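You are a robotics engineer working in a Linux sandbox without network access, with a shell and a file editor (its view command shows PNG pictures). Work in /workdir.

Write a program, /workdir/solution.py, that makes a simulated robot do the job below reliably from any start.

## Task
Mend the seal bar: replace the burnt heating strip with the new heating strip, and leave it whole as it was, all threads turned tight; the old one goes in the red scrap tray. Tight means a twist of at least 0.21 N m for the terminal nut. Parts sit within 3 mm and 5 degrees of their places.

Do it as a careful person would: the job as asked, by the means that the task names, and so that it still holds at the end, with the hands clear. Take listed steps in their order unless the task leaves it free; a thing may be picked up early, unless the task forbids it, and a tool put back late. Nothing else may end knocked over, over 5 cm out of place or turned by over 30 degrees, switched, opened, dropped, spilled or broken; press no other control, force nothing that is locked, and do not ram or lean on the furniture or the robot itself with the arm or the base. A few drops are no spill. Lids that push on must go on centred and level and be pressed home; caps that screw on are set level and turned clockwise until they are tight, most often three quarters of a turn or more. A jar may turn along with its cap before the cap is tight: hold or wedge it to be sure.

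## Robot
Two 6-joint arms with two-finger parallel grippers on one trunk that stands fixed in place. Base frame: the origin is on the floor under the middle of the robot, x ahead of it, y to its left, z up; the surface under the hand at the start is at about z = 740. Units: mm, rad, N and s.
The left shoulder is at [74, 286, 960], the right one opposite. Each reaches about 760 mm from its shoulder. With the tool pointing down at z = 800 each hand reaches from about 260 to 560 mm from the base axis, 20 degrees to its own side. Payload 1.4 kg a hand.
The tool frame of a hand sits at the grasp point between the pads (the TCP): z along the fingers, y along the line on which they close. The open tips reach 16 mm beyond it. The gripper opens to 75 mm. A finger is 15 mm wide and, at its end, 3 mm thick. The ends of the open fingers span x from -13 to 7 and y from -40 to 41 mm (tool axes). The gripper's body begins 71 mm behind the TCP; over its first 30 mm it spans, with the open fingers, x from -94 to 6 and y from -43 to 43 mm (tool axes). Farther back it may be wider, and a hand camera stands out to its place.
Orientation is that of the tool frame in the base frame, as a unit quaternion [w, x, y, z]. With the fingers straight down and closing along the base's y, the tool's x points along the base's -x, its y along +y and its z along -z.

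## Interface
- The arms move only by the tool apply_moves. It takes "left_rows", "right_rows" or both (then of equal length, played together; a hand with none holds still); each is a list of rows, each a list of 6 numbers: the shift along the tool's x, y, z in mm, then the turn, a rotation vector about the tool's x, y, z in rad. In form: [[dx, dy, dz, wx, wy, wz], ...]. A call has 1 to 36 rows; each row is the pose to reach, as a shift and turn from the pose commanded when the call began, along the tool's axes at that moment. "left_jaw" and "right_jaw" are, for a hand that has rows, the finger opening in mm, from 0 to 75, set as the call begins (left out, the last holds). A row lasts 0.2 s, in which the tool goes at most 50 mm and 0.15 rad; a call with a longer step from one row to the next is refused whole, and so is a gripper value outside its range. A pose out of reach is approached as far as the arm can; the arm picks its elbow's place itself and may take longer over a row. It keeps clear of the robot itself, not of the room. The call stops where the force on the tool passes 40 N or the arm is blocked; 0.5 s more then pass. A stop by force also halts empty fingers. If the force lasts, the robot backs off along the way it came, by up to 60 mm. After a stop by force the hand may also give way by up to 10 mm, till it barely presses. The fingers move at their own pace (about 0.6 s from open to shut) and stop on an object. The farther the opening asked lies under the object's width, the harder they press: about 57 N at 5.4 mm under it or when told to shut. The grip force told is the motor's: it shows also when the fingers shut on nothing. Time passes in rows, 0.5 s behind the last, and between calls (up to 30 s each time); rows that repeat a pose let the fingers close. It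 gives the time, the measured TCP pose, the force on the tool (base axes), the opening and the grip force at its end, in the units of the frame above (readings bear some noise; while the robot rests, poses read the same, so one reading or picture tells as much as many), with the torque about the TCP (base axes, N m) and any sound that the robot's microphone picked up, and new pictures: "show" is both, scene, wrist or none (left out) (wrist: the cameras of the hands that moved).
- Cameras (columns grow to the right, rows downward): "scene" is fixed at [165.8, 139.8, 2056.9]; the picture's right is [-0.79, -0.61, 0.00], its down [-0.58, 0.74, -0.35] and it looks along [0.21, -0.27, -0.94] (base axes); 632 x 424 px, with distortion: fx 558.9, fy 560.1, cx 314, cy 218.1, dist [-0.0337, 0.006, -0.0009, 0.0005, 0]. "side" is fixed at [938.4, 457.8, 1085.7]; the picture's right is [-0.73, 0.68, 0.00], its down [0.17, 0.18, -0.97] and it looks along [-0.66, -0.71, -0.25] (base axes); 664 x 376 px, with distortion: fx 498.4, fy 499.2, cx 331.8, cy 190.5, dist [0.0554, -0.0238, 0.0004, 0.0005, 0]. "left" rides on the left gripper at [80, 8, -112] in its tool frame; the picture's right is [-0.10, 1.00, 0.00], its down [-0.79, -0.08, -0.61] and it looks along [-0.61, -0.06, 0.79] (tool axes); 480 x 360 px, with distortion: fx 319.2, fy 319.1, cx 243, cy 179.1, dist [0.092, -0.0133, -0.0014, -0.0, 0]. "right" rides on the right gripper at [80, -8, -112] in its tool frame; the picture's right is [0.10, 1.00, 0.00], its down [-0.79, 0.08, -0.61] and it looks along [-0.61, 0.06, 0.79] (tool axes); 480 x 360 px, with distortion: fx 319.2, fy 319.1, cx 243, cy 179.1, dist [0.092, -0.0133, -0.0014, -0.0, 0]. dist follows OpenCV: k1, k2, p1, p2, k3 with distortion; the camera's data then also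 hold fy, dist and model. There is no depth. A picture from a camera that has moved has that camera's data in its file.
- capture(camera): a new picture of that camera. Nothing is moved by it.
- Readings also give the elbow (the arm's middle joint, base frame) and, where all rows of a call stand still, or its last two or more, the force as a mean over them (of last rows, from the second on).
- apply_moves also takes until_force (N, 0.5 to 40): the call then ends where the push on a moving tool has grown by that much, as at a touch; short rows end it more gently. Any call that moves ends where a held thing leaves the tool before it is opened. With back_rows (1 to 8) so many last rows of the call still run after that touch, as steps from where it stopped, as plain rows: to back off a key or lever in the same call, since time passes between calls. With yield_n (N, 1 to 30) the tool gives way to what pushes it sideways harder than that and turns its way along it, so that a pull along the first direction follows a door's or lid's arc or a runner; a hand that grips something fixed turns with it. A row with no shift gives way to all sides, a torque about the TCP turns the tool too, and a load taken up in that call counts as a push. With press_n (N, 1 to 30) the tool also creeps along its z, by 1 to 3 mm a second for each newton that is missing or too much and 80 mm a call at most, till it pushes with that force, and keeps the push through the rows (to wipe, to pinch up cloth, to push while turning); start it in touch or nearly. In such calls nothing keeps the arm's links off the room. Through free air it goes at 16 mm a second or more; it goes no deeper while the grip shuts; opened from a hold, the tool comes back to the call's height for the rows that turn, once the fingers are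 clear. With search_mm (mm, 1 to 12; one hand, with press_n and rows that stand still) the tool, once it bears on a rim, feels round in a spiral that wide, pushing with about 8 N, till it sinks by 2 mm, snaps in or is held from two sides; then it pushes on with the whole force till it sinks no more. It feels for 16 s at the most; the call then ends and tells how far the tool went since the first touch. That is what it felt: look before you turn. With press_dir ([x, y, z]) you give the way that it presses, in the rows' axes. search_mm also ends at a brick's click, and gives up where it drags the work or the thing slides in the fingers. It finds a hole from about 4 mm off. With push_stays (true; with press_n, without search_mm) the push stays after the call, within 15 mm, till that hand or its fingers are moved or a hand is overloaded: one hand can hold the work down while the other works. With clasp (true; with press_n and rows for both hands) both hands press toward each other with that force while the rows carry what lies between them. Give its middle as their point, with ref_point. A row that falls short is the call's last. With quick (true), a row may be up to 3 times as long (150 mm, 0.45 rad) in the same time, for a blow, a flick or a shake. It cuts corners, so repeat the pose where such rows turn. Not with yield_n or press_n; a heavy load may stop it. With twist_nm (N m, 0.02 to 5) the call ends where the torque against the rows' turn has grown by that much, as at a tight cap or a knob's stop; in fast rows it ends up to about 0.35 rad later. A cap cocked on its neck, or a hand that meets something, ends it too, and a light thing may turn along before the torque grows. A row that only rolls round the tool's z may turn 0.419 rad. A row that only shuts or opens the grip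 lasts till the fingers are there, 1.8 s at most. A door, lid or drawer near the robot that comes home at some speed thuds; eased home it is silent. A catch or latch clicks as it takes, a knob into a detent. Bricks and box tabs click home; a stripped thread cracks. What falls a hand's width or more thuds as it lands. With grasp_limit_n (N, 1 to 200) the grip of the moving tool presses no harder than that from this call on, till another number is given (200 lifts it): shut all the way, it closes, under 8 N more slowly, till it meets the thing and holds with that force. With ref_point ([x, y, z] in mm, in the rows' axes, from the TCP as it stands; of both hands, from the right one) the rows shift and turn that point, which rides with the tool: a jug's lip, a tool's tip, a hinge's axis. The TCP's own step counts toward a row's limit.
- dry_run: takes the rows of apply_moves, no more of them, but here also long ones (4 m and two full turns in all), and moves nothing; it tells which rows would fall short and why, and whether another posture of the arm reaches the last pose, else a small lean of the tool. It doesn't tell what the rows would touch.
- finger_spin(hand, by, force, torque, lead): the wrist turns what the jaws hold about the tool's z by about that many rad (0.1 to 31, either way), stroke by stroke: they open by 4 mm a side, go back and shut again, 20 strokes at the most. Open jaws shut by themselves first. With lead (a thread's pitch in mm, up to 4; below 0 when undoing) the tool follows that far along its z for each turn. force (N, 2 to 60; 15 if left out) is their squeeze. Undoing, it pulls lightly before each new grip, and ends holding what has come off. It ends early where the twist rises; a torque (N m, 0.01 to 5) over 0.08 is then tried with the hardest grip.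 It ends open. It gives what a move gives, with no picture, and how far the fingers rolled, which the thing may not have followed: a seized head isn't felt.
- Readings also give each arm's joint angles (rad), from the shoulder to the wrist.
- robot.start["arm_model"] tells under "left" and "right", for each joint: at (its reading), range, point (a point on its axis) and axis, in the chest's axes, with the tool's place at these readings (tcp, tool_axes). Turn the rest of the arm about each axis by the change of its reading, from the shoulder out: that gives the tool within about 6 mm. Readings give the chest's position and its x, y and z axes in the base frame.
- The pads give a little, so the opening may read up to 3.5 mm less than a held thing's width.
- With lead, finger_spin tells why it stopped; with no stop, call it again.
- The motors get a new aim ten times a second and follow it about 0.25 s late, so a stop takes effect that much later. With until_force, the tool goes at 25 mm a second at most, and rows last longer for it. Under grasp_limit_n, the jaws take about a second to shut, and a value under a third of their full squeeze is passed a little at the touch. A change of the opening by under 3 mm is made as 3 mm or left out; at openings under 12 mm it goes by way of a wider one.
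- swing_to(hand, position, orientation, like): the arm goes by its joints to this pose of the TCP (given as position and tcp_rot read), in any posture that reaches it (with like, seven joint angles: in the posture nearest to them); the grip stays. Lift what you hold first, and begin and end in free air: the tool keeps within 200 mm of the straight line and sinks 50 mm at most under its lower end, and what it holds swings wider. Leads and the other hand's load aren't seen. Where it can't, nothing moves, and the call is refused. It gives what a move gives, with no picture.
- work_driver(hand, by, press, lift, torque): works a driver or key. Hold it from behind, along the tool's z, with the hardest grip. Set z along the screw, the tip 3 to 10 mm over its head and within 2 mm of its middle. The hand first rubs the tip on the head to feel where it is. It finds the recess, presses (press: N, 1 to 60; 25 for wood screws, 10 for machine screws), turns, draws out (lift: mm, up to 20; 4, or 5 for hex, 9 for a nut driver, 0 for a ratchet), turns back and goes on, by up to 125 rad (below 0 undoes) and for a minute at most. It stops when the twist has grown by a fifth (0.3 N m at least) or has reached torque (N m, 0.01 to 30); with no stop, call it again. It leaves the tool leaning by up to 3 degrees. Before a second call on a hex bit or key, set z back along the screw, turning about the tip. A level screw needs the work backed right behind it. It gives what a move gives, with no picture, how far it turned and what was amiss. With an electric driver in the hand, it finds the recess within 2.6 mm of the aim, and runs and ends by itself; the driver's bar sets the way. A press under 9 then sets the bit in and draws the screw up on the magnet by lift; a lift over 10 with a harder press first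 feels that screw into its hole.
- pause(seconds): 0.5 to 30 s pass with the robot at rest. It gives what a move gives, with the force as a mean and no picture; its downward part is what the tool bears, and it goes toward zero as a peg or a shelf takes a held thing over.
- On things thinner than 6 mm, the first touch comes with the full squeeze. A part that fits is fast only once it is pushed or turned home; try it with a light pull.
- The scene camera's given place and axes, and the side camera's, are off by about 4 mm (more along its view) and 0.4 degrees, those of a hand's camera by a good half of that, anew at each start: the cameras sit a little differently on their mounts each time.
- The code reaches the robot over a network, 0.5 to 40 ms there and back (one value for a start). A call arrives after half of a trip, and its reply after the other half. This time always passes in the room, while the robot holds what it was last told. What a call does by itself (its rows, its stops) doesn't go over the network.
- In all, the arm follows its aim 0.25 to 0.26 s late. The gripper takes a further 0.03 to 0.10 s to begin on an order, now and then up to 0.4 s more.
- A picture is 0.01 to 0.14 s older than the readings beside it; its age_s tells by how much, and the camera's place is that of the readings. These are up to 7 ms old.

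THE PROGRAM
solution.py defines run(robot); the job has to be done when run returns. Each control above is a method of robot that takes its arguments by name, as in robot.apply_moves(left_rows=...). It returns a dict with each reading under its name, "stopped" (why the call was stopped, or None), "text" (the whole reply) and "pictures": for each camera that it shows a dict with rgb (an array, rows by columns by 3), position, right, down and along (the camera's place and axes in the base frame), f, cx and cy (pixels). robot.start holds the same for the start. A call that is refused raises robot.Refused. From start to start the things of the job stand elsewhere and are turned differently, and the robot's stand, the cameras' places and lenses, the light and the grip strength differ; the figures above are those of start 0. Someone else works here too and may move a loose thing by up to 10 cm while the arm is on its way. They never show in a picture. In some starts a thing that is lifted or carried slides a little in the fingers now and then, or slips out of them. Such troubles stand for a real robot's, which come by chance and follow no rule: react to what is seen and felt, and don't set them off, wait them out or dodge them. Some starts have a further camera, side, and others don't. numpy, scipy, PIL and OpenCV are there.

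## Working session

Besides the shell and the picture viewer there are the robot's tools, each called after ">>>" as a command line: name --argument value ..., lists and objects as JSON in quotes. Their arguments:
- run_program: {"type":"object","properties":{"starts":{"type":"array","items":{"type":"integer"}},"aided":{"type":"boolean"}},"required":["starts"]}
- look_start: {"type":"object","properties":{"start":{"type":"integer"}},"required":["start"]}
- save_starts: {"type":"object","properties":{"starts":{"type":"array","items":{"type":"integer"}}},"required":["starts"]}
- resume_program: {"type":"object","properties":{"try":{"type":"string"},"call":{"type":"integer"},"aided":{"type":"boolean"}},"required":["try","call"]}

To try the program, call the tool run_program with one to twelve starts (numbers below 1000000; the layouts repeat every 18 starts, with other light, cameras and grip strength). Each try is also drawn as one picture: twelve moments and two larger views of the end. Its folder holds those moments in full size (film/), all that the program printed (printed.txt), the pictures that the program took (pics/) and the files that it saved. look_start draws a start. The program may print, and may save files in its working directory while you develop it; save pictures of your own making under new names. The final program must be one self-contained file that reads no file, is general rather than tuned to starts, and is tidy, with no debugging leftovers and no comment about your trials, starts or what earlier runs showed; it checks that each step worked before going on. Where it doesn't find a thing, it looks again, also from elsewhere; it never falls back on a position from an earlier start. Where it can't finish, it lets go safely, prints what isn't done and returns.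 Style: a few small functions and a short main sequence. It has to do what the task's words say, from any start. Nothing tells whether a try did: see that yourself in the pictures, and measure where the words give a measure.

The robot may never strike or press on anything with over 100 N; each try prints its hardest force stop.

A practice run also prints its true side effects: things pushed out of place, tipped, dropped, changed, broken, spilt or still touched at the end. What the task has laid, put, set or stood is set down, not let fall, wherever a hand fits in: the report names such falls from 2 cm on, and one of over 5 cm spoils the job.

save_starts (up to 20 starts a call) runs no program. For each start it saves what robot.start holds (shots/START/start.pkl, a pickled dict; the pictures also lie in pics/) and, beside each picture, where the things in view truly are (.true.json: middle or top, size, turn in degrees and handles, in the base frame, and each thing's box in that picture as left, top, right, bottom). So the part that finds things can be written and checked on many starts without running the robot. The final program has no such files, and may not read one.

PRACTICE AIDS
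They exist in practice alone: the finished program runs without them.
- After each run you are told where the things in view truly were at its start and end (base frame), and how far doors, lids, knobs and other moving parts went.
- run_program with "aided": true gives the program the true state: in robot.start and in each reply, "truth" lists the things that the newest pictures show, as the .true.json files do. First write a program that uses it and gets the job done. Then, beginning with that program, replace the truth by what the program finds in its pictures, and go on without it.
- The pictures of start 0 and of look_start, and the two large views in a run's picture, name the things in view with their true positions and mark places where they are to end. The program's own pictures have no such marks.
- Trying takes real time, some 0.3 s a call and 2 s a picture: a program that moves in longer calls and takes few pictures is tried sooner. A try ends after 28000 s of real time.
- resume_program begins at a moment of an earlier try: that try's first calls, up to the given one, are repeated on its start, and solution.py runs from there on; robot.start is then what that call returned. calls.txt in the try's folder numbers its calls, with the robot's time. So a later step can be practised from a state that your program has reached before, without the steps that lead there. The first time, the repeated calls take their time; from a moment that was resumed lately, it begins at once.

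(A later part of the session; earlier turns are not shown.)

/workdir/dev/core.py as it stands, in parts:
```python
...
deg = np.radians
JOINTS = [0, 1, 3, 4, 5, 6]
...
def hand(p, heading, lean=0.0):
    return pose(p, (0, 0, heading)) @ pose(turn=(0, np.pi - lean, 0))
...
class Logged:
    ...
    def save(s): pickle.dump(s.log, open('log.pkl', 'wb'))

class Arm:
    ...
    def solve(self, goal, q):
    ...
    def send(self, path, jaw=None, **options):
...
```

View /workdir/view/a.png

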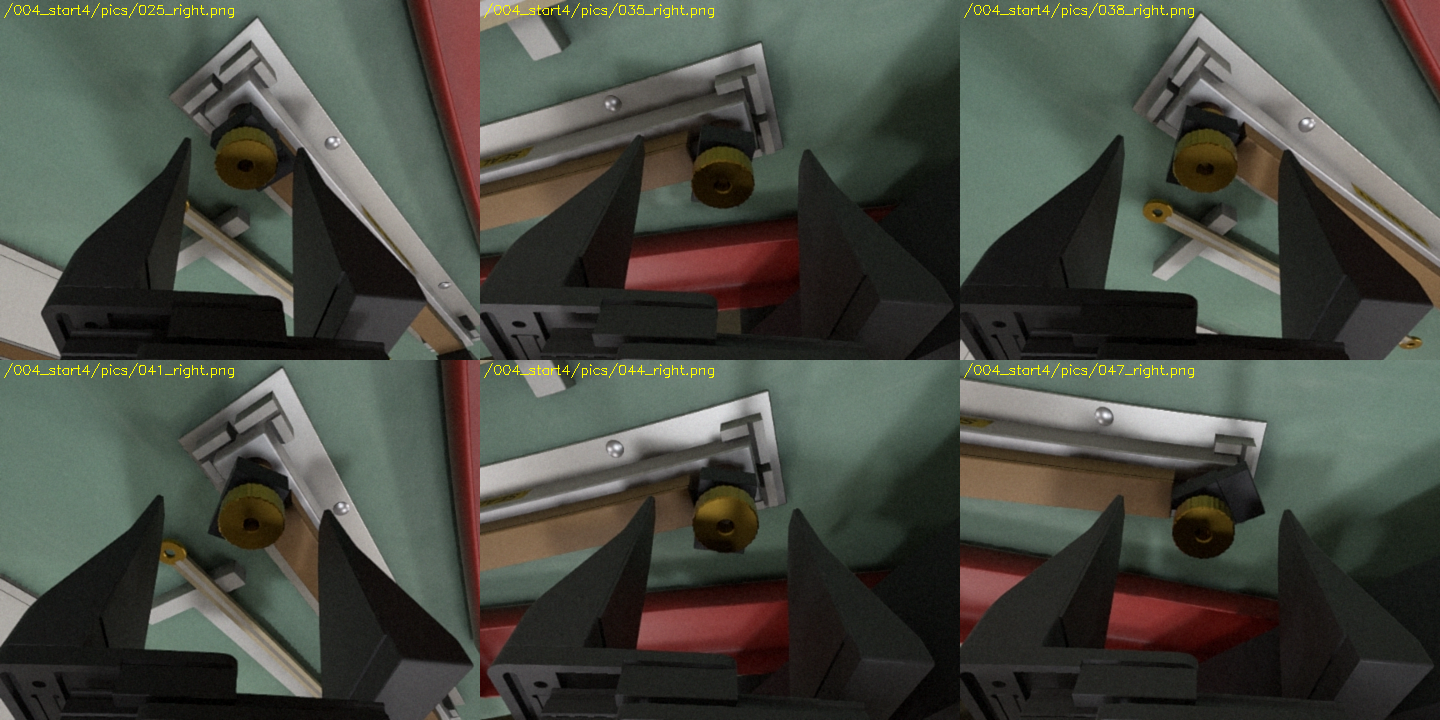

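```bash
cd /workdir; cat > solution.py <<'E'
import sys,os,time
sys.path.insert(0,'/workdir/dev')
from core import *
def run(robot):
    robot=Logged(robot)
    out={}
    try:
        A=Arm(robot,'right')
        for name,T in (('near',hand([280,-240,880],0)),('far',hand([520,-100,880],deg(20),deg(30)))):
            q0=A.solve(T,A.q)[0];a=A.aim.copy()
            A.send([a+(q0-a)*k/20 for k in range(1,21)])
            rec=[]
            for d in list(range(0,24,2))+list(range(24,-24,-2))+list(range(-24,1,2)):
                A.send([q0+d*1e-3]);rec.append((d,(A.q-q0)*1e3,(np.array(A.reply['right_joint angles'])[JOINTS]-q0)*1e3,A.force))
            for k in range(4):
                A.send([q0+(-1)**k*.04]*2)
                A.send([q0+(-1)**(i//2)*a*1e-3 for i,a in enumerate(np.linspace(18,2,20))]+[q0])
                print(name,'dither',((A.q-q0)*1e3).round(1))
            for k in range(6):
                s=(-1)**k
                A.send([q0+s*.05]*2)
                A.send([q0+s*a for a in np.linspace(.05,0,(2,2,6,6,16,16)[k])])
                a=(A.q-q0)*1e3
                A.send([q0]*5)
                print(name,'from',s,a.round(1),((A.q-q0)*1e3).round(1))
            out[name]=rec
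        pickle.dump(out,open('id.pkl','wb'))
    finally:
        robot.save()
E
```

```text
(no output)
```

>>> run_program --starts '[4,7]'

```text
start 4: the program crashed; ended at 46 s after 54 calls; force stops 0; side effects: none; picture: runs/005_start4/film.png
truly, at the start (base frame, mm): new heating strip middle [443.0, -176.0, 756.0], turned -134.0 degrees; non-stick cover middle [368.0, -135.0, 775.0], turned -135.0 degrees; end clamp middle [475.0, -29.0, 787.0], turned -135.0 degrees; end clamp middle [262.0, -242.0, 787.0], turned 45.0 degrees; terminal nut middle [480.0, -23.0, 802.0], turned -135.0 degrees; terminal nut middle [257.0, -247.0, 802.0], turned -135.0 degrees; scrap top [215.0, -108.0, 744.0], turned -142.0 degrees; seal bar middle [368.0, -135.0, 775.0], turned -135.0 degrees; red scrap tray middle [215.0, -108.0, 752.0], turned -142.0 degrees; strip rest middle [461.0, -194.0, 747.0], turned -134.0 degrees; leaflet middle [606.0, -345.0, 873.0], turned -132.0 degrees; figure seven type block middle [104.0, -525.0, 761.0], turned -135.0 degrees; type tray middle [16.0, -473.0, 746.0], turned -135.0 degrees; figure two type block middle [22.0, -514.0, 761.0], turned -135.0 degrees; figure four type block middle [68.0, -561.0, 761.0], turned -135.0 degrees
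truly, at the end (base frame, mm): new heating strip middle [443.0, -176.0, 756.0], turned -134.0 degrees; non-stick cover middle [368.0, -135.0, 775.0], turned -135.0 degrees; end clamp middle [475.0, -29.0, 787.0], turned -135.0 degrees; end clamp middle [262.0, -242.0, 787.0], turned 45.0 degrees; terminal nut middle [480.0, -23.0, 802.0], turned -135.0 degrees; terminal nut middle [257.0, -247.0, 802.0], turned -135.0 degrees; scrap top [215.0, -108.0, 744.0], turned -142.0 degrees; seal bar middle [368.0, -135.0, 775.0], turned -135.0 degrees; red scrap tray middle [215.0, -108.0, 752.0], turned -142.0 degrees; strip rest middle [461.0, -194.0, 747.0], turned -134.0 degrees; leaflet middle [606.0, -345.0, 873.0], turned -132.0 degrees; figure seven type block middle [104.0, -525.0, 761.0], turned -135.0 degrees; type tray middle [16.0, -473.0, 746.0], turned -135.0 degrees; figure two type block middle [22.0, -514.0, 761.0], turned -135.0 degrees; figure four type block middle [68.0, -561.0, 761.0], turned -135.0 degrees
near dither [ 0.  -0.   0.9  1.6  1.5  2. ]
Traceback (most recent call last):
  File "solution.py", line 17, in run
    A.send([q0+(-1)**(i//2)*a*1e-3 for i,a in enumerate(np.linspace(18,2,20))]+[q0])
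    ~~~~~~^^^^^^^^^^^^^^^^^^^^^^^^^^^^^^^^^^^^^^^^^^^^^^^^^^^^^^^^^^^^^^^^^^^^^^^^^^
  File "/workdir/dev/core.py", line 102, in send
    self.read(self.robot.apply_moves(**options))
              ~~~~~~~~~~~~~~~~~~~~~~^^^^^^^^^^^
  File "/workdir/dev/core.py", line 23, in f
    r = getattr(s.robot, name)(**kw); s.n += 1
Refused: row 1 steps farther than a row can; nothing moved

start 7: the program crashed; ended at 46 s after 54 calls; force stops 0; side effects: none; picture: runs/005_start7/film.png
truly, at the start (base frame, mm): new heating strip middle [416.0, -196.0, 756.0], turned -134.0 degrees; non-stick cover middle [368.0, -135.0, 775.0], turned -135.0 degrees; end clamp middle [475.0, -29.0, 787.0], turned -135.0 degrees; end clamp middle [262.0, -241.0, 787.0], turned 45.0 degrees; terminal nut middle [480.0, -23.0, 802.0], turned -135.0 degrees; terminal nut middle [257.0, -247.0, 802.0], turned -135.0 degrees; burnt heating strip middle [368.0, -135.0, 778.0], turned -135.0 degrees; scrap top [362.0, 19.0, 744.0], turned -142.0 degrees; seal bar middle [368.0, -135.0, 775.0], turned -135.0 degrees; strip rest middle [434.0, -214.0, 747.0], turned -134.0 degrees; red scrap tray middle [362.0, 19.0, 752.0], turned -142.0 degrees; leaflet middle [622.0, -306.0, 873.0], turned -130.0 degrees; figure seven type block middle [104.0, -525.0, 761.0], turned -135.0 degrees
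truly, at the end (base frame, mm): new heating strip middle [416.0, -196.0, 756.0], turned -134.0 degrees; non-stick cover middle [368.0, -135.0, 775.0], turned -135.0 degrees; end clamp middle [475.0, -29.0, 787.0], turned -135.0 degrees; end clamp middle [262.0, -241.0, 787.0], turned 45.0 degrees; terminal nut middle [480.0, -23.0, 802.0], turned -135.0 degrees; terminal nut middle [257.0, -247.0, 802.0], turned -135.0 degrees; burnt heating strip middle [368.0, -135.0, 778.0], turned -135.0 degrees; scrap top [362.0, 19.0, 744.0], turned -142.0 degrees; seal bar middle [368.0, -135.0, 775.0], turned -135.0 degrees; strip rest middle [434.0, -214.0, 747.0], turned -134.0 degrees; red scrap tray middle [362.0, 19.0, 752.0], turned -142.0 degrees; leaflet middle [622.0, -306.0, 873.0], turned -130.0 degrees; type tray middle [16.0, -473.0, 746.0], turned -135.0 degrees; figure two type block middle [22.0, -514.0, 761.0], turned -135.0 degrees
near dither [ 1.   3.4 -1.1 -0.3 -0.4 -1. ]
Traceback (most recent call last):
  File "solution.py", line 17, in run
    A.send([q0+(-1)**(i//2)*a*1e-3 for i,a in enumerate(np.linspace(18,2,20))]+[q0])
    ~~~~~~^^^^^^^^^^^^^^^^^^^^^^^^^^^^^^^^^^^^^^^^^^^^^^^^^^^^^^^^^^^^^^^^^^^^^^^^^^
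  File "/workdir/dev/core.py", line 102, in send
    self.read(self.robot.apply_moves(**options))
              ~~~~~~~~~~~~~~~~~~~~~~^^^^^^^^^^^
  File "/workdir/dev/core.py", line 23, in f
    r = getattr(s.robot, name)(**kw); s.n += 1
Refused: row 1 steps farther than a row can; nothing moved
```

```bash
cd /workdir; ls; ls dev runs; cat dev/vis.py
```

```text
dev
pics
runs
shots
solution.py
start0
view
dev:
__pycache__
core.py
geo.json
geo.py
grid.py
kin.py
lib.py
mont.py
summ.py
t1.py
t2.py
t3.py
t4.py
t5.py
t6.py
t7.py
vis.py
zoom.py

runs:
002_start4
003_start4
004_start4
005_start4
005_start7
import cv2
import numpy as np
from scipy.spatial import ConvexHull
from scipy.spatial.transform import Rotation

def pose(p=(0, 0, 0), turn=(0, 0, 0)):
    T = np.eye(4)
    T[:3, :3] = turn if np.shape(turn) == (3, 3) else Rotation.from_rotvec(turn).as_matrix()
    T[:3, 3] = p
    return T
def flat(x, y, z=0.0, yaw=0.0): return pose((x, y, z), (0, 0, yaw))
def inv(T): return pose(-T[:3, :3].T @ T[:3, 3], T[:3, :3].T)
def twist(T): return np.r_[T[:3, 3], Rotation.from_matrix(T[:3, :3]).as_rotvec()]
def untwist(v): return pose(v[:3], v[3:])
def carry(T, points): return np.asarray(points, float) @ T[:3, :3].T + T[:3, 3]
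def unit(v): return v / (np.linalg.norm(v, axis=-1, keepdims=True) + 1e-12)

GREEN, STEEL, BRASS, BLACK = (105, 135, 115), (150, 150, 150), (140, 105, 25), (35, 36, 38)
TAN, MICA, BROWN, RED, HOLE = (145, 105, 62), (170, 155, 120), (60, 35, 27), (130, 35, 35), (45, 35, 15)

class Solid:
    def __init__(self, corners, colour, spacing=3.0):
        hull = ConvexHull(corners)
        self.corners, self.colour = hull.points[hull.vertices], np.log(np.add(colour, 20.0))
        self.planes = np.unique(hull.equations.round(6), axis=0)
        rows = []; self.all = hull.points; self.ab = []
        for i, j, k in ((i, j, k) for i, near in enumerate(hull.neighbors) for k, j in enumerate(near) if i < j):
            n1, n2 = hull.equations[i, :3], hull.equations[j, :3]
            if spacing and n1 @ n2 < 0.9999:
                a, b = hull.points[np.delete(hull.simplices[i], k)]
                count = int(np.linalg.norm(b - a) / spacing) + 1
                self.ab += [(*np.delete(hull.simplices[i], k), (s + 0.5) / count) for s in range(count)]
                rows += [np.r_[a + (b - a) * (s + 0.5) / count, (b - a) / count, n1, n2] for s in range(count)]
        self.edges = np.reshape(rows, (-1, 4, 3))

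def box(x, y, z, colour, spacing=3.0):
    return Solid([(a, b, c) for a in x for b in y for c in z], colour, spacing)
def disc(x, radius, z, colour, y=0.0):
    turns = np.linspace(0, 2 * np.pi, 32 if radius > 6 else 16, endpoint=False)
    r = radius * (1.003 if radius > 6 else 1.013)
    return Solid([(x + r * np.cos(a), y + r * np.sin(a), c) for a in turns for c in z], colour, 2.0 if radius < 6 else 3.0)

class Part:
    def __init__(self, name, solids, place=None):
        self.name, self.solids, self.place = name, solids, place

class View:
    def __init__(self, pic, place=None):
        self.pic, self.rgb = pic, pic["rgb"].astype(np.float32)
        axes = Rotation.from_matrix(np.column_stack([pic["right"], pic["down"], pic["along"]])).as_matrix()
        self.place = pose(pic["position"], axes) if place is None else place
        self.f, self.slopes = pic["f"], {}
    def pixels(self, xy):
        k1, k2, p1, p2, k3 = self.pic.get("dist", np.zeros(5))
        x, y = xy[..., 0], xy[..., 1]
        r2 = np.minimum(x * x + y * y, 1.5)
        k = 1 + r2 * (k1 + r2 * (k2 + r2 * k3))
        u = x * k + 2 * p1 * x * y + p2 * (r2 + 2 * x * x)
        v = y * k + 2 * p2 * x * y + p1 * (r2 + 2 * y * y)
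        return np.stack([self.f * u + self.pic["cx"], self.pic.get("fy", self.f) * v + self.pic["cy"]], -1)
    def project(self, points):
        c = carry(inv(self.place), points)
        return self.pixels(c[..., :2] / np.maximum(c[..., 2:], 1.0))
    def inside(self, px, margin=3):
        return ((px > margin) & (px < np.array(self.rgb.shape[1::-1]) - 1 - margin)).all(-1)
    def on_level(self, px, z):
        pic = self.pic
        K = np.array([[self.f, 0, pic["cx"]], [0, pic.get("fy", self.f), pic["cy"]], [0, 0, 1]])
        xy = cv2.undistortPoints(np.reshape(px, (-1, 1, 2)).astype(float), K, np.array(pic.get("dist", np.zeros(5)), float))[:, 0]
        rays = np.c_[xy, np.ones(len(xy))] @ self.place[:3, :3].T
        return self.place[:3, 3] + rays * ((z - self.place[2, 3]) / rays[:, 2:])
    def slope(self, blur):
        if blur not in self.slopes:
            smooth = cv2.GaussianBlur(self.rgb, (0, 0), blur)
            level = cv2.GaussianBlur(self.rgb, (0, 0), 3 + 1.5 * blur) + 0.18 * self.rgb.mean()
            gain = 2.5 * np.hypot(blur, 1.0) / 8
            self.slopes[blur] = [cv2.Sobel(smooth, cv2.CV_32F, *d) * gain / level for d in ((1, 0), (0, 1))]
        return self.slopes[blur]

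def cast(view, parts, xy):
    rays = np.c_[xy, np.ones(len(xy))]
    depth, colour, normal = np.full(len(xy), 1e5), np.tile(np.log(np.add(GREEN, 20.0)), (len(xy), 1)), np.zeros((len(xy), 3))
    for part in parts:
        T = inv(view.place) @ part.place
        for solid in part.solids:
            c = carry(T, solid.corners)
            hit = np.arange(len(xy))
            if c[:, 2].min() > 1:
                span = c[:, :2] / c[:, 2:]
                hit = np.flatnonzero(((xy >= span.min(0)) & (xy <= span.max(0))).all(1))
            if not len(hit):
                continue
            n = solid.planes[:, :3] @ T[:3, :3].T
            rate = rays[hit] @ n.T + 1e-12
            t = (n @ T[:3, 3] - solid.planes[:, 3]) / rate
            entries = np.where(rate < 0, t, -np.inf)
            enter = entries.max(1)
            good = (enter < np.where(rate > 0, t, np.inf).min(1)) & (enter > 0) & (enter < depth[hit])
            hit = hit[good]
            depth[hit], colour[hit], normal[hit] = enter[good], solid.colour, n[entries.argmax(1)[good]]
    return depth, colour, normal

class Outline:
    def __init__(self, view, movers, others):
        rows, ids = [], []
        for part in movers:
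            T = inv(view.place) @ part.place
            for k, solid in enumerate(part.solids):
                e = solid.edges @ T[:3, :3].T
                e[:, 0] += T[:3, 3]
                rows.append(e); ids += [(part.name, k, i) for i in range(len(e))]
        e = np.concatenate(rows)
        front1, front2 = (e[:, 0] * e[:, 2]).sum(1) < 0, (e[:, 0] * e[:, 3]).sum(1) < 0
        sharp = (e[:, 2] * e[:, 3]).sum(1) < 0.85
        keep = np.where(sharp, front1 | front2, front1 != front2) & (e[:, 0, 2] > 30)
        keep[keep] = view.inside(view.pixels(e[keep, 0, :2] / e[keep, 0, 2:]))
        idx = np.flatnonzero(keep)
        P, along = e[keep, 0], e[keep, 1]
        xy = P[:, :2] / P[:, 2:]
        step = (along[:, :2] - xy * along[:, 2:]) / P[:, 2:]
        n = unit(step[:, ::-1] * [1, -1])
        d, c, m = cast(view, movers + others, np.concatenate([xy, xy - n * 1.5 / view.f, xy + n * 1.5 / view.f]))
        (d, _, _), (_, c1, c2), (_, m1, m2) = np.split(d, 3), np.split(c, 3), np.split(m, 3)
        change = c2 - c1
        grey = change.mean(1, keepdims=True)
        crease = np.abs(change).max(1) < 0.01
        keep = (d > P[:, 2] - 0.3) & (~crease | ((m1 * m2).sum(1) < 0.7))
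        seek = unit(np.where(crease[:, None], 1.0, change - 0.8 * grey))
        full = np.where(crease, 0.35, 0.6 * (seek * change).sum(1))
        self.view, self.P, self.n, self.crease = view, P[keep], n[keep], crease[keep]
        self.seek = (seek / np.maximum(full, 0.05)[:, None])[keep].astype(np.float32)
        self.weight = (np.minimum(np.linalg.norm(step, axis=1) * view.f, 5) / 5 * np.where(crease, 0.4, 1))[keep]
        self.ids = [ids[i] for i in idx[keep]]
    def match(self, xy, blur, pick=slice(None)):
        px = self.view.pixels(xy).astype(np.float32)
        gx, gy = (cv2.remap(g, px, None, cv2.INTER_LINEAR) for g in self.view.slope(blur))
        n, seek = self.n[pick].astype(np.float32), self.seek[pick]
        r = np.einsum("hnc,nc->hn", gx, seek * n[:, :1]) + np.einsum("hnc,nc->hn", gy, seek * n[:, 1:])
        return np.where(self.crease[pick], np.abs(r), r)
    def motion(self, frame):
        F = inv(self.view.place) @ frame
        axes, arm = F[:3, :3].T, self.P - F[:3, 3]
        d = np.stack([np.broadcast_to(a, arm.shape) for a in axes] + [np.cross(a, arm) for a in axes])
        xy = self.P[:, :2] / self.P[:, 2:]
        return xy, (d[..., :2] - xy * d[..., 2:]) / self.P[:, 2:]
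    def measure(self, reach, sigma):
        xy = self.P[:, :2] / self.P[:, 2:]
        s = np.arange(-reach, reach + 0.1, 0.5)
        r = self.match(xy + s[:, None, None] * self.n / self.view.f, 0.7)
        peak = (r[1:-1] >= r[:-2]) & (r[1:-1] > r[2:])
        worth = np.where(peak, np.tanh(r[1:-1]), 0) * np.exp(-0.5 * (s[1:-1, None] / sigma) ** 2)
        k, i = worth.argmax(0) + 1, np.arange(len(xy))
        a, b, c = r[k - 1, i], r[k, i], r[k + 1, i]
        offset = s[k] + 0.25 * np.clip((a - c) / np.minimum(a - 2 * b + c, -1e-6), -1, 1)
        return offset, np.where(worth.max(0) > 0, np.clip(1.5 * np.tanh(b) - 0.3, 0, 1), 0)

def leeway(*sigma):
    return np.diag(np.square(np.multiply(sigma, [1, 1, 1, *[np.pi / 180] * 3]))) + 1e-12 * np.eye(6)

def rough_fit(outline, frame, root, tries):
    rng = np.random.default_rng(0)
    pick = rng.permutation(len(outline.P))[:250]
    xy, J = outline.motion(frame)
    xy, J, weight = xy[pick], np.tensordot(root.T, J[:, pick], 1), outline.weight[pick]
    across = (J * outline.n[pick]).sum(2) * outline.view.f
    stiffness = across @ across.T / len(pick)
    guesses = np.r_[np.zeros((1, 6)), rng.normal(size=(tries, 6)) * 1.2]
    for blur, scatter in ((3, 5), (3, 3), (3, 2), (1.5, 1.5), (1.5, 1), (1.5, 0.7), (0.7, 0.5), (0.7, 0)):
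        r = outline.match(xy + np.tensordot(guesses, J, 1), blur, pick)
        score = np.tanh(np.maximum(r, -0.2)) @ weight / weight.sum() - 0.004 * (guesses ** 2).sum(1)
        best = guesses[np.argsort(-score)[:30]]
        if scatter:
            spread = np.linalg.cholesky(np.linalg.inv(stiffness / scatter ** 2 * 4 + np.eye(6) * 5 / scatter))
            guesses = np.r_[best, np.repeat(best, 15, 0) + rng.normal(size=(450, 6)) @ spread.T]
    return root @ best[0]

def fit(view, movers, others, frame, doubt, tries=600):
    "Returns the motion (base frame) that lays the movers' outline on the picture, the share found and the information."
    x, share, info, prior = np.zeros(6), 0.0, np.zeros((6, 6)), np.linalg.inv(doubt)
    for reach in ([0, 0] if tries else []) + [4, 3, 2.5, 2.5]:
        moved = frame @ untwist(x) @ inv(frame)
        outline = Outline(view, [Part(p.name, p.solids, moved @ p.place) for p in movers], others)
        if len(outline.P) < 12:
            return np.eye(4), 0.0, np.zeros((6, 6))
        here = frame @ pose(x[:3])
        if not reach:
            x += rough_fit(outline, here, np.linalg.cholesky(doubt) * (0.4 if x.any() else 1), tries)
            continue
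        offset, found = outline.measure(reach, reach / 1.5)
        J = (outline.motion(here)[1] * outline.n).sum(2).T * view.f
        step = np.zeros(6)
        for _ in range(6):
            w = outline.weight * found / (1 + ((offset - J @ step) / (reach / 4)) ** 2)
            info = J.T @ (J * w[:, None])
            step = np.linalg.solve(info + prior, J.T @ (w * offset) - prior @ x)
        x += step
        share = (outline.weight * found * (np.abs(offset - J @ step) < 1.2)).sum() / outline.weight.sum()
    return frame @ untwist(x) @ inv(frame), share, info

def overlay(view, movers, others=(), k=2, gain=0.7):
    o = Outline(view, list(movers), list(others))
    im = cv2.resize((255 * (view.rgb[..., ::-1] / 255) ** gain).astype(np.uint8), None, fx=k, fy=k, interpolation=cv2.INTER_CUBIC)
    if len(o.P):
        off, found = o.measure(2.5, 2)
        for p, d, f in zip(view.pixels(o.P[:, :2] / o.P[:, 2:]), off, found):
            cv2.circle(im, tuple(np.round(((p + .5) * k - .5) * 8).astype(int)), 8, (255, 0, 0) if f > .4 and abs(d) < 1 else (0, 0, 255), -1, cv2.LINE_AA, 3)
    return im
```

```bash
cd /workdir; cat dev/core.py; cat dev/geo.py; cat dev/geo.json; cat solution.py
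```

```text
import pickle, time
from geo import *
np.set_printoptions(suppress=True, linewidth=200)
S = shapes(G)
deg = np.radians
JOINTS = [0, 1, 3, 4, 5, 6]
SLACK = np.array([4, 10, 9, 6, 7, 4]) * 1e-3

def spin(axis, angle):
    K = np.array([[0, -axis[2], axis[1]], [axis[2], 0, -axis[0]], [-axis[1], axis[0], 0]])
    return np.eye(3) + np.sin(angle) * K + (1 - np.cos(angle)) * K @ K
def gap(A, B): return np.r_[A[:3, 3] - B[:3, 3], Rotation.from_matrix(A[:3, :3] @ B[:3, :3].T).as_rotvec()]
def nudge(T, v): return pose(T[:3, 3] + v[:3], untwist(v)[:3, :3] @ T[:3, :3])
def hand(p, heading, lean=0.0):
    return pose(p, (0, 0, heading)) @ pose(turn=(0, np.pi - lean, 0))
def up(T, dz): return pose((0, 0, dz)) @ T

class Logged:
    def __init__(s, robot):
        s.robot, s.start, s.Refused, s.log, s.n = robot, robot.start, robot.Refused, [dict(call='start', r=robot.start)], 0
    def __getattr__(s, name):
        def f(**kw):
            r = getattr(s.robot, name)(**kw); s.n += 1
            s.log.append(dict(call=name, kw=kw, r=r, n=s.n)); return r
        return f
    def save(s): pickle.dump(s.log, open('log.pkl', 'wb'))

class Arm:
    def __init__(self, robot, side):
        self.robot, self.side = robot, side
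        model = robot.start["arm_model"][side]
        chest = pose(robot.start["chest position"], Rotation.from_matrix(np.transpose(robot.start["chest axes"])).as_matrix())
        self.rest, self.limits = np.array(model["at"])[JOINTS], np.array(model["range"])[JOINTS]
        self.axes = unit(np.array(model["axis"])[JOINTS] @ chest[:3, :3].T)
        self.points = carry(chest, np.array(model["point"])[JOINTS])
        self.tool = chest @ pose(model["tcp"], Rotation.from_matrix(np.transpose(model["tool_axes"])).as_matrix())
        self.sightings, self.weights = [], np.zeros(0)
        self.read(robot.start)
        self.aim = self.q.copy()
        self.mount = inv(self.reading) @ View(robot.start["pictures"][side]).place
    def chain(self, q):
        T, axes, points = np.eye(4), [], []
        for axis, point, angle in zip(self.axes, self.points, q - self.rest):
            axes.append(T[:3, :3] @ axis)
            points.append(T[:3, :3] @ point + T[:3, 3])
            R = spin(axis, angle)
            T = T @ pose(point - R @ point, R)
        T = T @ self.tool
        return T, np.r_[np.cross(axes, T[:3, 3] - np.array(points)).T, np.transpose(axes)]
    def solve(self, goal, q):
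        scale = np.array([1, 1, 1, 200, 200, 200.0])
        for _ in range(40):
            T, J = self.chain(q)
            miss, J = gap(goal, T) * scale, J * scale[:, None]
            if np.linalg.norm(miss) < 0.02:
                break
            step = np.linalg.solve(J.T @ J + 9 * np.eye(6), J.T @ miss)
            q = np.clip(q + step * min(1, 0.4 / np.abs(step).max()), *self.limits.T)
        return q, np.linalg.norm(miss)
    def read(self, reply):
        self.reply = reply
        get = lambda name: np.array(reply[f"{self.side}_{name}"], float)
        self.reading = pose(get("position"), Rotation.from_quat(np.roll(get("tcp_rot"), -1)).as_matrix())
        self.q = self.solve(self.reading, get("joint angles")[JOINTS])[0]
        self.force, self.moment, self.opening = get("ft_force"), get("moment"), float(get("opening"))
        self.grip = float(get("grasp_force"))
    def _state(self, q, age):
        T, J = self.chain(q)
        stand = np.eye(6)
        stand[:3, 3:] = np.cross(np.eye(3), T[:3, 3] - [400, 0, 780]).T
        return q, age, J, stand
    @staticmethod
    def _kinship(a, b):
        apart = np.sum((a[0] - b[0]) ** 2)
        joints = deg([1, 1, 1, 2, 2.5, 3]) ** 2 + deg([0.15, 0.3, 0.3, 0.4, 0.4, 0.4]) ** 2 * np.exp(-apart / 1.0)
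        joints += deg([0.1, 0.08, 0.08, 0.15, 0.25, 0.25]) ** 2 * np.exp(-apart / 0.1) * 0.7 ** abs(a[1] - b[1])
        return (a[2] * joints) @ b[2].T + a[3] @ leeway(8, 8, 4, 0.1, 0.1, 1) @ b[3].T
    def error(self, q):
        here = self._state(q, len(self.sightings) - 0.5)
        if not self.sightings:
            return np.zeros(6), self._kinship(here, here)
        k = np.hstack([self._kinship(here, s[0]) for s in self.sightings])
        return k @ self.weights, self._kinship(here, here) - k @ self.inverse @ k.T
    def learn(self, true, info):
        noise = np.linalg.inv(info + np.linalg.inv(leeway(50, 50, 50, 10, 10, 10))) + leeway(0.1, 0.1, 0.1, 0.05, 0.05, 0.05)
        self.sightings.append((self._state(self.q, len(self.sightings)), gap(true, self.reading), noise))
        K = np.block([[self._kinship(a[0], b[0]) + (a[2] if a is b else 0) for b in self.sightings] for a in self.sightings])
        self.inverse = np.linalg.inv(K)
        self.weights = self.inverse @ np.concatenate([s[1] for s in self.sightings])
    def where(self): return nudge(self.reading, self.error(self.q)[0])
    def joints_for(self, goal, q):
        q, miss = self.solve(goal, q)
        for _ in range(2):
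            q, miss = self.solve(nudge(goal, -self.error(q)[0]), q)
        if miss > 1: raise RuntimeError(f"out of reach {goal[:3,3]} {miss} {q}")
        return q
    def send(self, path, jaw=None, **options):
        start = inv(self.chain(self.aim)[0])
        options[f"{self.side}_rows"] = [twist(start @ self.chain(q)[0]).tolist() for q in path]
        if jaw is not None:
            options[f"{self.side}_jaw"] = float(jaw)
        self.read(self.robot.apply_moves(**options))
        self.aim = self.q.copy() if self.reply["stopped"] else path[-1]
        if self.reply["stopped"] or 'reach' in self.reply['text']: print('STOPPED', self.reply['stopped'], [k for k in self.reply if 'reach' in k])
        return self.reply
    def track(self, goals, pace=30.0, turn=0.1):
        T, q, path = self.where(), self.q, []
        for goal in goals:
            v = gap(goal, T)
            count = int(max(np.linalg.norm(v[:3]) / pace, np.linalg.norm(v[3:]) / turn)) + 1
            for k in range(1, count + 1):
                q = self.joints_for(nudge(T, v * k / count), q)
                path.append(q)
            T = goal
    def led(self, path):
        "Adds to each joint the lead that its friction asks for."
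        lead, last, out = np.clip(self.aim - self.q, -SLACK, SLACK), self.q, []
        for q in path:
            step = q - last
            lead = np.clip(lead + step * 12, -SLACK, SLACK)
            out.append(q + lead); last = q
        return out
    def move(self, *goals, pace=30.0, turn=0.1, free=True, **options):
        path = self.led(self.track(goals, pace, turn))
        while len(path) > 36:
            self.send(path[:36], options.get('jaw')); path = path[36:]
        self.send(path, **options)
        if free:
            self.aim = self.q + np.clip(self.aim - self.q, -1.5 * SLACK, 1.5 * SLACK)
    def settle(self, goal, within=0.4, rounds=6, talk=False):
        target = self.joints_for(goal, self.q)
        was = np.zeros(6)
        for k in range(rounds):
            miss = gap(goal, self.where())
            if talk: print('   settle', miss[:3].round(1), np.degrees(miss[3:]).round(1), 'e', ((target - self.q) * 1e3).round(1), 'lag', ((self.aim - self.q) * 1e3).round(1))
            if np.linalg.norm(miss[:3]) < within and np.linalg.norm(miss[3:]) < 0.012:
                return True
            e = target - self.q
            lag = self.aim - self.q
            way = np.sign(e) * (np.abs(e) > 0.0006)
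            lead = np.where(way == 0, lag * 0.7, way * np.maximum(lag * way, SLACK * 0.8))
            self.send([self.q + lead + e * np.abs(way)])
        return False
    def body(self, T=None):
        return fingers(S, self.where() if T is None else T, self.opening)
    def picture(self):
        return View(self.robot.capture(camera=self.side)["pictures"][self.side], self.where() @ self.mount)
    def find_fingers(self, view):
        T = self.where()
        parts = self.body(T)
        moved, share, _ = fit(view, parts[:2], parts[2:], pose(view.place[:3, 3], T[:3, :3]), leeway(2.5, 2.5, 2.5, 0.2, 0.2, 0.2))
        print('fingers', twist(inv(T) @ moved @ T).round(2), round(share, 2))
        self.mount = inv(moved @ T) @ view.place
        view.place = T @ self.mount
    def look(self, fixed, others=(), view=None):
        view = view or self.picture()
        T, doubt = self.where(), self.error(self.q)[1]
        moved, share, info = fit(view, fixed, list(others) + self.body(T), pose(T[:3, 3]), doubt * 2 + leeway(.5, .5, .5, .2, .2, .2), 600 if len(self.sightings) > 1 else 3000)
        d = gap(inv(moved) @ T, T)
        if share > 0.4:
            self.learn(inv(moved) @ T, info)
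        view.place = self.where() @ self.mount
        print(f'look n={self.robot.n} share {share:.2f} surprise', d[:3].round(1), np.degrees(d[3:]).round(1), 'sd', np.sqrt(np.diag(doubt))[:3].round(1))
        cv2.imwrite(f'ov_{self.robot.n:03d}.png', overlay(view, list(fixed) + list(others), self.body(), 2))
        return view
    def tell(self, tag, goal=None):
        w = self.where(); m = gap(w, goal) if goal is not None else np.r_[w[:3, 3], 0, 0, 0]
        print(f"{tag:10s} n={self.robot.n} t={self.reply['t']:.0f}", m[:3].round(1), np.degrees(m[3:]).round(1), 'F', self.force, 'M', self.moment, 'jaw', self.opening, self.grip)

def truth(r, name, near=None):
    T = [t for t in r['truth'] if t['name'] == name]
    if near is not None: T.sort(key=lambda t: np.linalg.norm(np.array(t['centre'][:2]) - near[:2]))
    return T[0] if T else None
def brief(t): return t and (t['centre'], t['yaw'], t['tilt'])
def extra(r): return {k: v for k, v in r.items() if k not in ('text', 'truth', 'pictures', 'chest position', 'chest axes') and not k.startswith(('left_', 'right_')) and 'joints allow' not in k}
from vis import *
import json,os
G=dict(fx=1.5,fz=15.5,fb0=-10.,ft0=2.5,fz1=-8.,fb1=-31.,ft1=7.,fb2=-64.,ft2=21.,fi0=0.,fi1=0.,
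 px=189.,py=33.,pz=4.,bx=175.,by=16.,bz=26.,kz=17.,kx0=161.,kx1=177.5,kx2=184.,ky0=18.5,ky1=24.5,ky2=2.5,
 sx=100.,sy=26.,sr=4.5,sz=5.5,post_r=10.,post_z=36.,stud_r=3.,stud_z=65.,pad_y=8.,pad_x=148.,pad_z=36.,
 cx=144.,cy=11.,cz0=-8.,cz1=8.,
 lx0=-12.,lx1=12.,lx2=27.,ly=13.,lz1=3.,lz=14.,lh=3.7,
 nr=14.,nz0=4.,nz=16.,nhub=8.,nh=3.6,
 tx=150.,ty=7.,tz=4.,er=11.,ez0=2.,ez1=4.,eh=4.,
 rx0=102.,rx1=118.,ry=50.,rz=14.,rmy=20.,rmz=4.,ax=190.,ay=42.5,az=25.)
if os.path.exists('/workdir/dev/geo.json'): G.update(json.load(open('/workdir/dev/geo.json')))
def finger(g,s):
    sec=[(g['fz'],g['fb0'],g['ft0'],g['fi0']),(g['fz1'],g['fb1'],g['ft1'],g['fi1']),(-45,g['fb2'],g['ft2'],g['fi1'])]
    ring=lambda z,b,t,i:[(x,s*y,z) for x in(g['fx'],b) for y in(i,t)]
    return [Solid(ring(*sec[0])+ring(*sec[1]),BLACK,1.5),Solid(ring(*sec[1])+ring(*sec[2]),BLACK,0),
            Solid(ring(*sec[2])+[(x,s*y,z) for x in(6,-94) for y,z in((-2,-70),(30,-70),(26,-55))],BLACK,0)]
def shapes(g):
    S={}
    S['f+']=finger(g,1);S['f-']=finger(g,-1)
    S['body']=[box((-94,6),(-70,70),(-100,-56),BLACK,0)]
    pm=(1,-1)
    S['jig']=[box((-g['px'],g['px']),(-g['py'],g['py']),(0,g['pz']),STEEL,5)]
    for a in pm:
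        for b in pm:
            S['jig']+=[box((a*g['kx0'],a*g['kx1']),(b*g['ky0'],b*g['ky1']),(g['pz'],g['kz']),STEEL),box((a*g['kx1'],a*g['kx2']),(b*g['ky2'],b*g['ky1']),(g['pz'],g['kz']),STEEL)]
    S['bar']=[box((-g['bx'],g['bx']),(-g['by'],g['by']),(4,g['bz']),STEEL,4),box((-g['pad_x'],g['pad_x']),(-g['pad_y'],g['pad_y']),(g['bz'],g['pad_z']),BROWN,4)]
    for a in pm: S['bar']+=[disc(a*158,g['post_r'],(g['bz'],g['post_z']),BROWN),disc(a*158,g['stud_r'],(g['post_z'],g['stud_z']),STEEL)]
    S['cover']=[box((-g['cx'],g['cx']),(-g['cy'],g['cy']),(g['cz0'],g['cz1']),TAN,4)]
    S['clamp']=[box((g['lx0'],g['lx1']),(-g['ly'],g['ly']),(0,g['lz']),BLACK,2),box((g['lx1'],g['lx2']),(-g['ly'],g['ly']),(g['lz1'],g['lz']),BLACK,2)]
    S['nut']=[disc(0,g['nr'],(g['nz0'],g['nz']),BRASS),disc(0,g['nhub'],(0,g['nz0']),BRASS),disc(0,g['nh'],(g['nz']-.05,g['nz']+.02),HOLE)]
    S['strip']=[box((-g['tx'],g['tx']),(-g['ty'],g['ty']),(0,g['tz']),MICA,4)]
    for a in pm: S['strip']+=[disc(a*158,g['er'],(g['ez0'],g['ez1']-.03),BRASS),disc(a*158,g['eh'],(g['ez1']-.05,g['ez1']),(70,80,70))]
    S['rest']=[box((-g['rx0'],g['rx0']),(-g['rmy'],g['rmy']),(0,g['rmz']),STEEL,5)]+[box((a*g['rx0'],a*g['rx1']),(-g['ry'],g['ry']),(0,g['rz']),STEEL) for a in pm]
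    S['tray']=[box((-g['ax'],g['ax']),(-g['ay'],g['ay']),(0,g['az']),RED,6)]
    return S
def fingers(S,T,o):
    return [Part('f+',S['f+'],T@pose((0,o/2,0))),Part('f-',S['f-'],T@pose((0,-o/2,0))),Part('body',S['body'],T)]
def assembly(S,B):
    return [Part('jig',S['jig'],B),Part('bar',S['bar'],B),Part('cover',S['cover'],B@flat(0,0,35)),Part('strip',S['strip'],B@flat(0,0,36))]+\
       [Part('clamp',S['clamp'],B@flat(a*158,0,40,np.pi*(a>0))) for a in(1,-1)]+[Part('nut',S['nut'],B@flat(a*158,0,54)) for a in(1,-1)]
def adjust(groups,free,g=G,prior=2.0,show=True):
    "groups: (view,movers,others,frame,sigma) at their fitted poses"
    S=shapes(g);dS={}
    for k in free:
        g2=dict(g);g2[k]+=0.01;S2=shapes(g2)
        dS[k]={n:[(b.all-a.all)/0.01 for a,b in zip(S[n],S2[n])] for n in S}
    H=np.eye(len(free))/prior**2;b=np.zeros(len(free));sq=[]
    for view,movers,others,frame,sigma,x0 in groups:
        uniq=[Part(i,p.solids,p.place) for i,p in enumerate(movers)]
        o=Outline(view,uniq,others)
        if len(o.P)<12: continue
        off,found=o.measure(3,2.5);w=o.weight*found/(1+(off/1.2)**2);sq+=list(off[found>.5])
        xy,M=o.motion(frame);Jp=(M*o.n).sum(2).T*view.f
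        Jg=np.zeros((len(off),len(free)))
        for i,(pi,k,e) in enumerate(o.ids):
            p=movers[pi];a,bb,t=p.solids[k].ab[e];R=(inv(view.place)@p.place)[:3,:3]
            d=np.array([dS[f][p.name][k][a]*(1-t)+dS[f][p.name][k][bb]*t for f in free])@R.T
            Jg[i]=((d[:,:2]-xy[i]*d[:,2:])/o.P[i,2])@o.n[i]*view.f
        sg=np.maximum(np.array(sigma,float)*[1,1,1,*[np.pi/180]*3],1e-6)
        A=Jp.T@(Jp*w[:,None])+np.diag(sg**-2.);C=Jg.T@(Jp*w[:,None])
        H+=Jg.T@(Jg*w[:,None])-C@np.linalg.solve(A,C.T);b+=Jg.T@(w*off)-C@np.linalg.solve(A,Jp.T@(w*off)-x0/sg**2)
    d=np.linalg.solve(H,b);sd=np.sqrt(np.diag(np.linalg.inv(H)))
    for k,x in zip(free,d): g[k]+=float(x)
    if show: print('mad %.2f'%np.median(np.abs(sq)),' '.join('%s=%.1f(%.1f)'%(k,g[k],s) for k,s in zip(free,sd)))
def store(): json.dump(G,open('/workdir/dev/geo.json','w'))
{"fx": 4.6091157311366535, "fz": 14.655924477721044, "fb0": -7.029711073433672, "ft0": 2.6732149150498032, "fz1": -8.0, "fb1": -26.369116670643116, "ft1": 6.697293374036757, "fb2": -64.0, "ft2": 21.0, "fi0": 0.0, "fi1": 0.28885945257539203, "px": 189.69092155487382, "py": 33.72524669727515, "pz": 4.0, "bx": 175.0, "by": 16.0, "bz": 26, "kz": 18.50492737524497, "kx0": 161.46042907706516, "kx1": 178.70380805020176, "kx2": 184.15782168119085, "ky0": 19.37143597747993, "ky1": 25.000721444904563, "ky2": 2.5913296357827966, "sx": 100.0, "sy": 26.0, "sr": 4.5, "sz": 5.5, "post_r": 10, "post_z": 36.0, "stud_r": 3.0, "stud_z": 65.0, "pad_y": 8.0, "pad_x": 148.0, "pad_z": 36.0, "cx": 144.0, "cy": 11.0, "cz0": -8.0, "cz1": 8.0, "lx0": -13, "lx1": 13, "lx2": 26, "ly": 13.0, "lz1": 3.5, "lz": 14.0, "lh": 3.7, "nr": 14.0, "nz0": 5, "nz": 16.0, "nhub": 7, "nh": 3.361773874405612, "tx": 150.0, "ty": 7, "tz": 4.0, "er": 11.0, "ez0": 1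, "ez1": 3, "eh": 3.6, "rx0": 102, "rx1": 118.0, "ry": 50.0, "rz": 14.0, "rmy": 15, "rmz": 2, "ax": 190.0, "ay": 42.5, "az": 25.0}import sys,os,time
sys.path.insert(0,'/workdir/dev')
from core import *
def run(robot):
    robot=Logged(robot)
    out={}
    try:
        A=Arm(robot,'right')
        for name,T in (('near',hand([280,-240,880],0)),('far',hand([520,-100,880],deg(20),deg(30)))):
            q0=A.solve(T,A.q)[0];a=A.aim.copy()
            A.send([a+(q0-a)*k/20 for k in range(1,21)])
            rec=[]
            for d in list(range(0,24,2))+list(range(24,-24,-2))+list(range(-24,1,2)):
                A.send([q0+d*1e-3]);rec.append((d,(A.q-q0)*1e3,(np.array(A.reply['right_joint angles'])[JOINTS]-q0)*1e3,A.force))
            for k in range(4):
                A.send([q0+(-1)**k*.04]*2)
                A.send([q0+(-1)**(i//2)*a*1e-3 for i,a in enumerate(np.linspace(18,2,20))]+[q0])
                print(name,'dither',((A.q-q0)*1e3).round(1))
            for k in range(6):
                s=(-1)**k
                A.send([q0+s*.05]*2)
                A.send([q0+s*a for a in np.linspace(.05,0,(2,2,6,6,16,16)[k])])
                a=(A.q-q0)*1e3
                A.send([q0]*5)
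                print(name,'from',s,a.round(1),((A.q-q0)*1e3).round(1))
            out[name]=rec
        pickle.dump(out,open('id.pkl','wb'))
    finally:
        robot.save()
```

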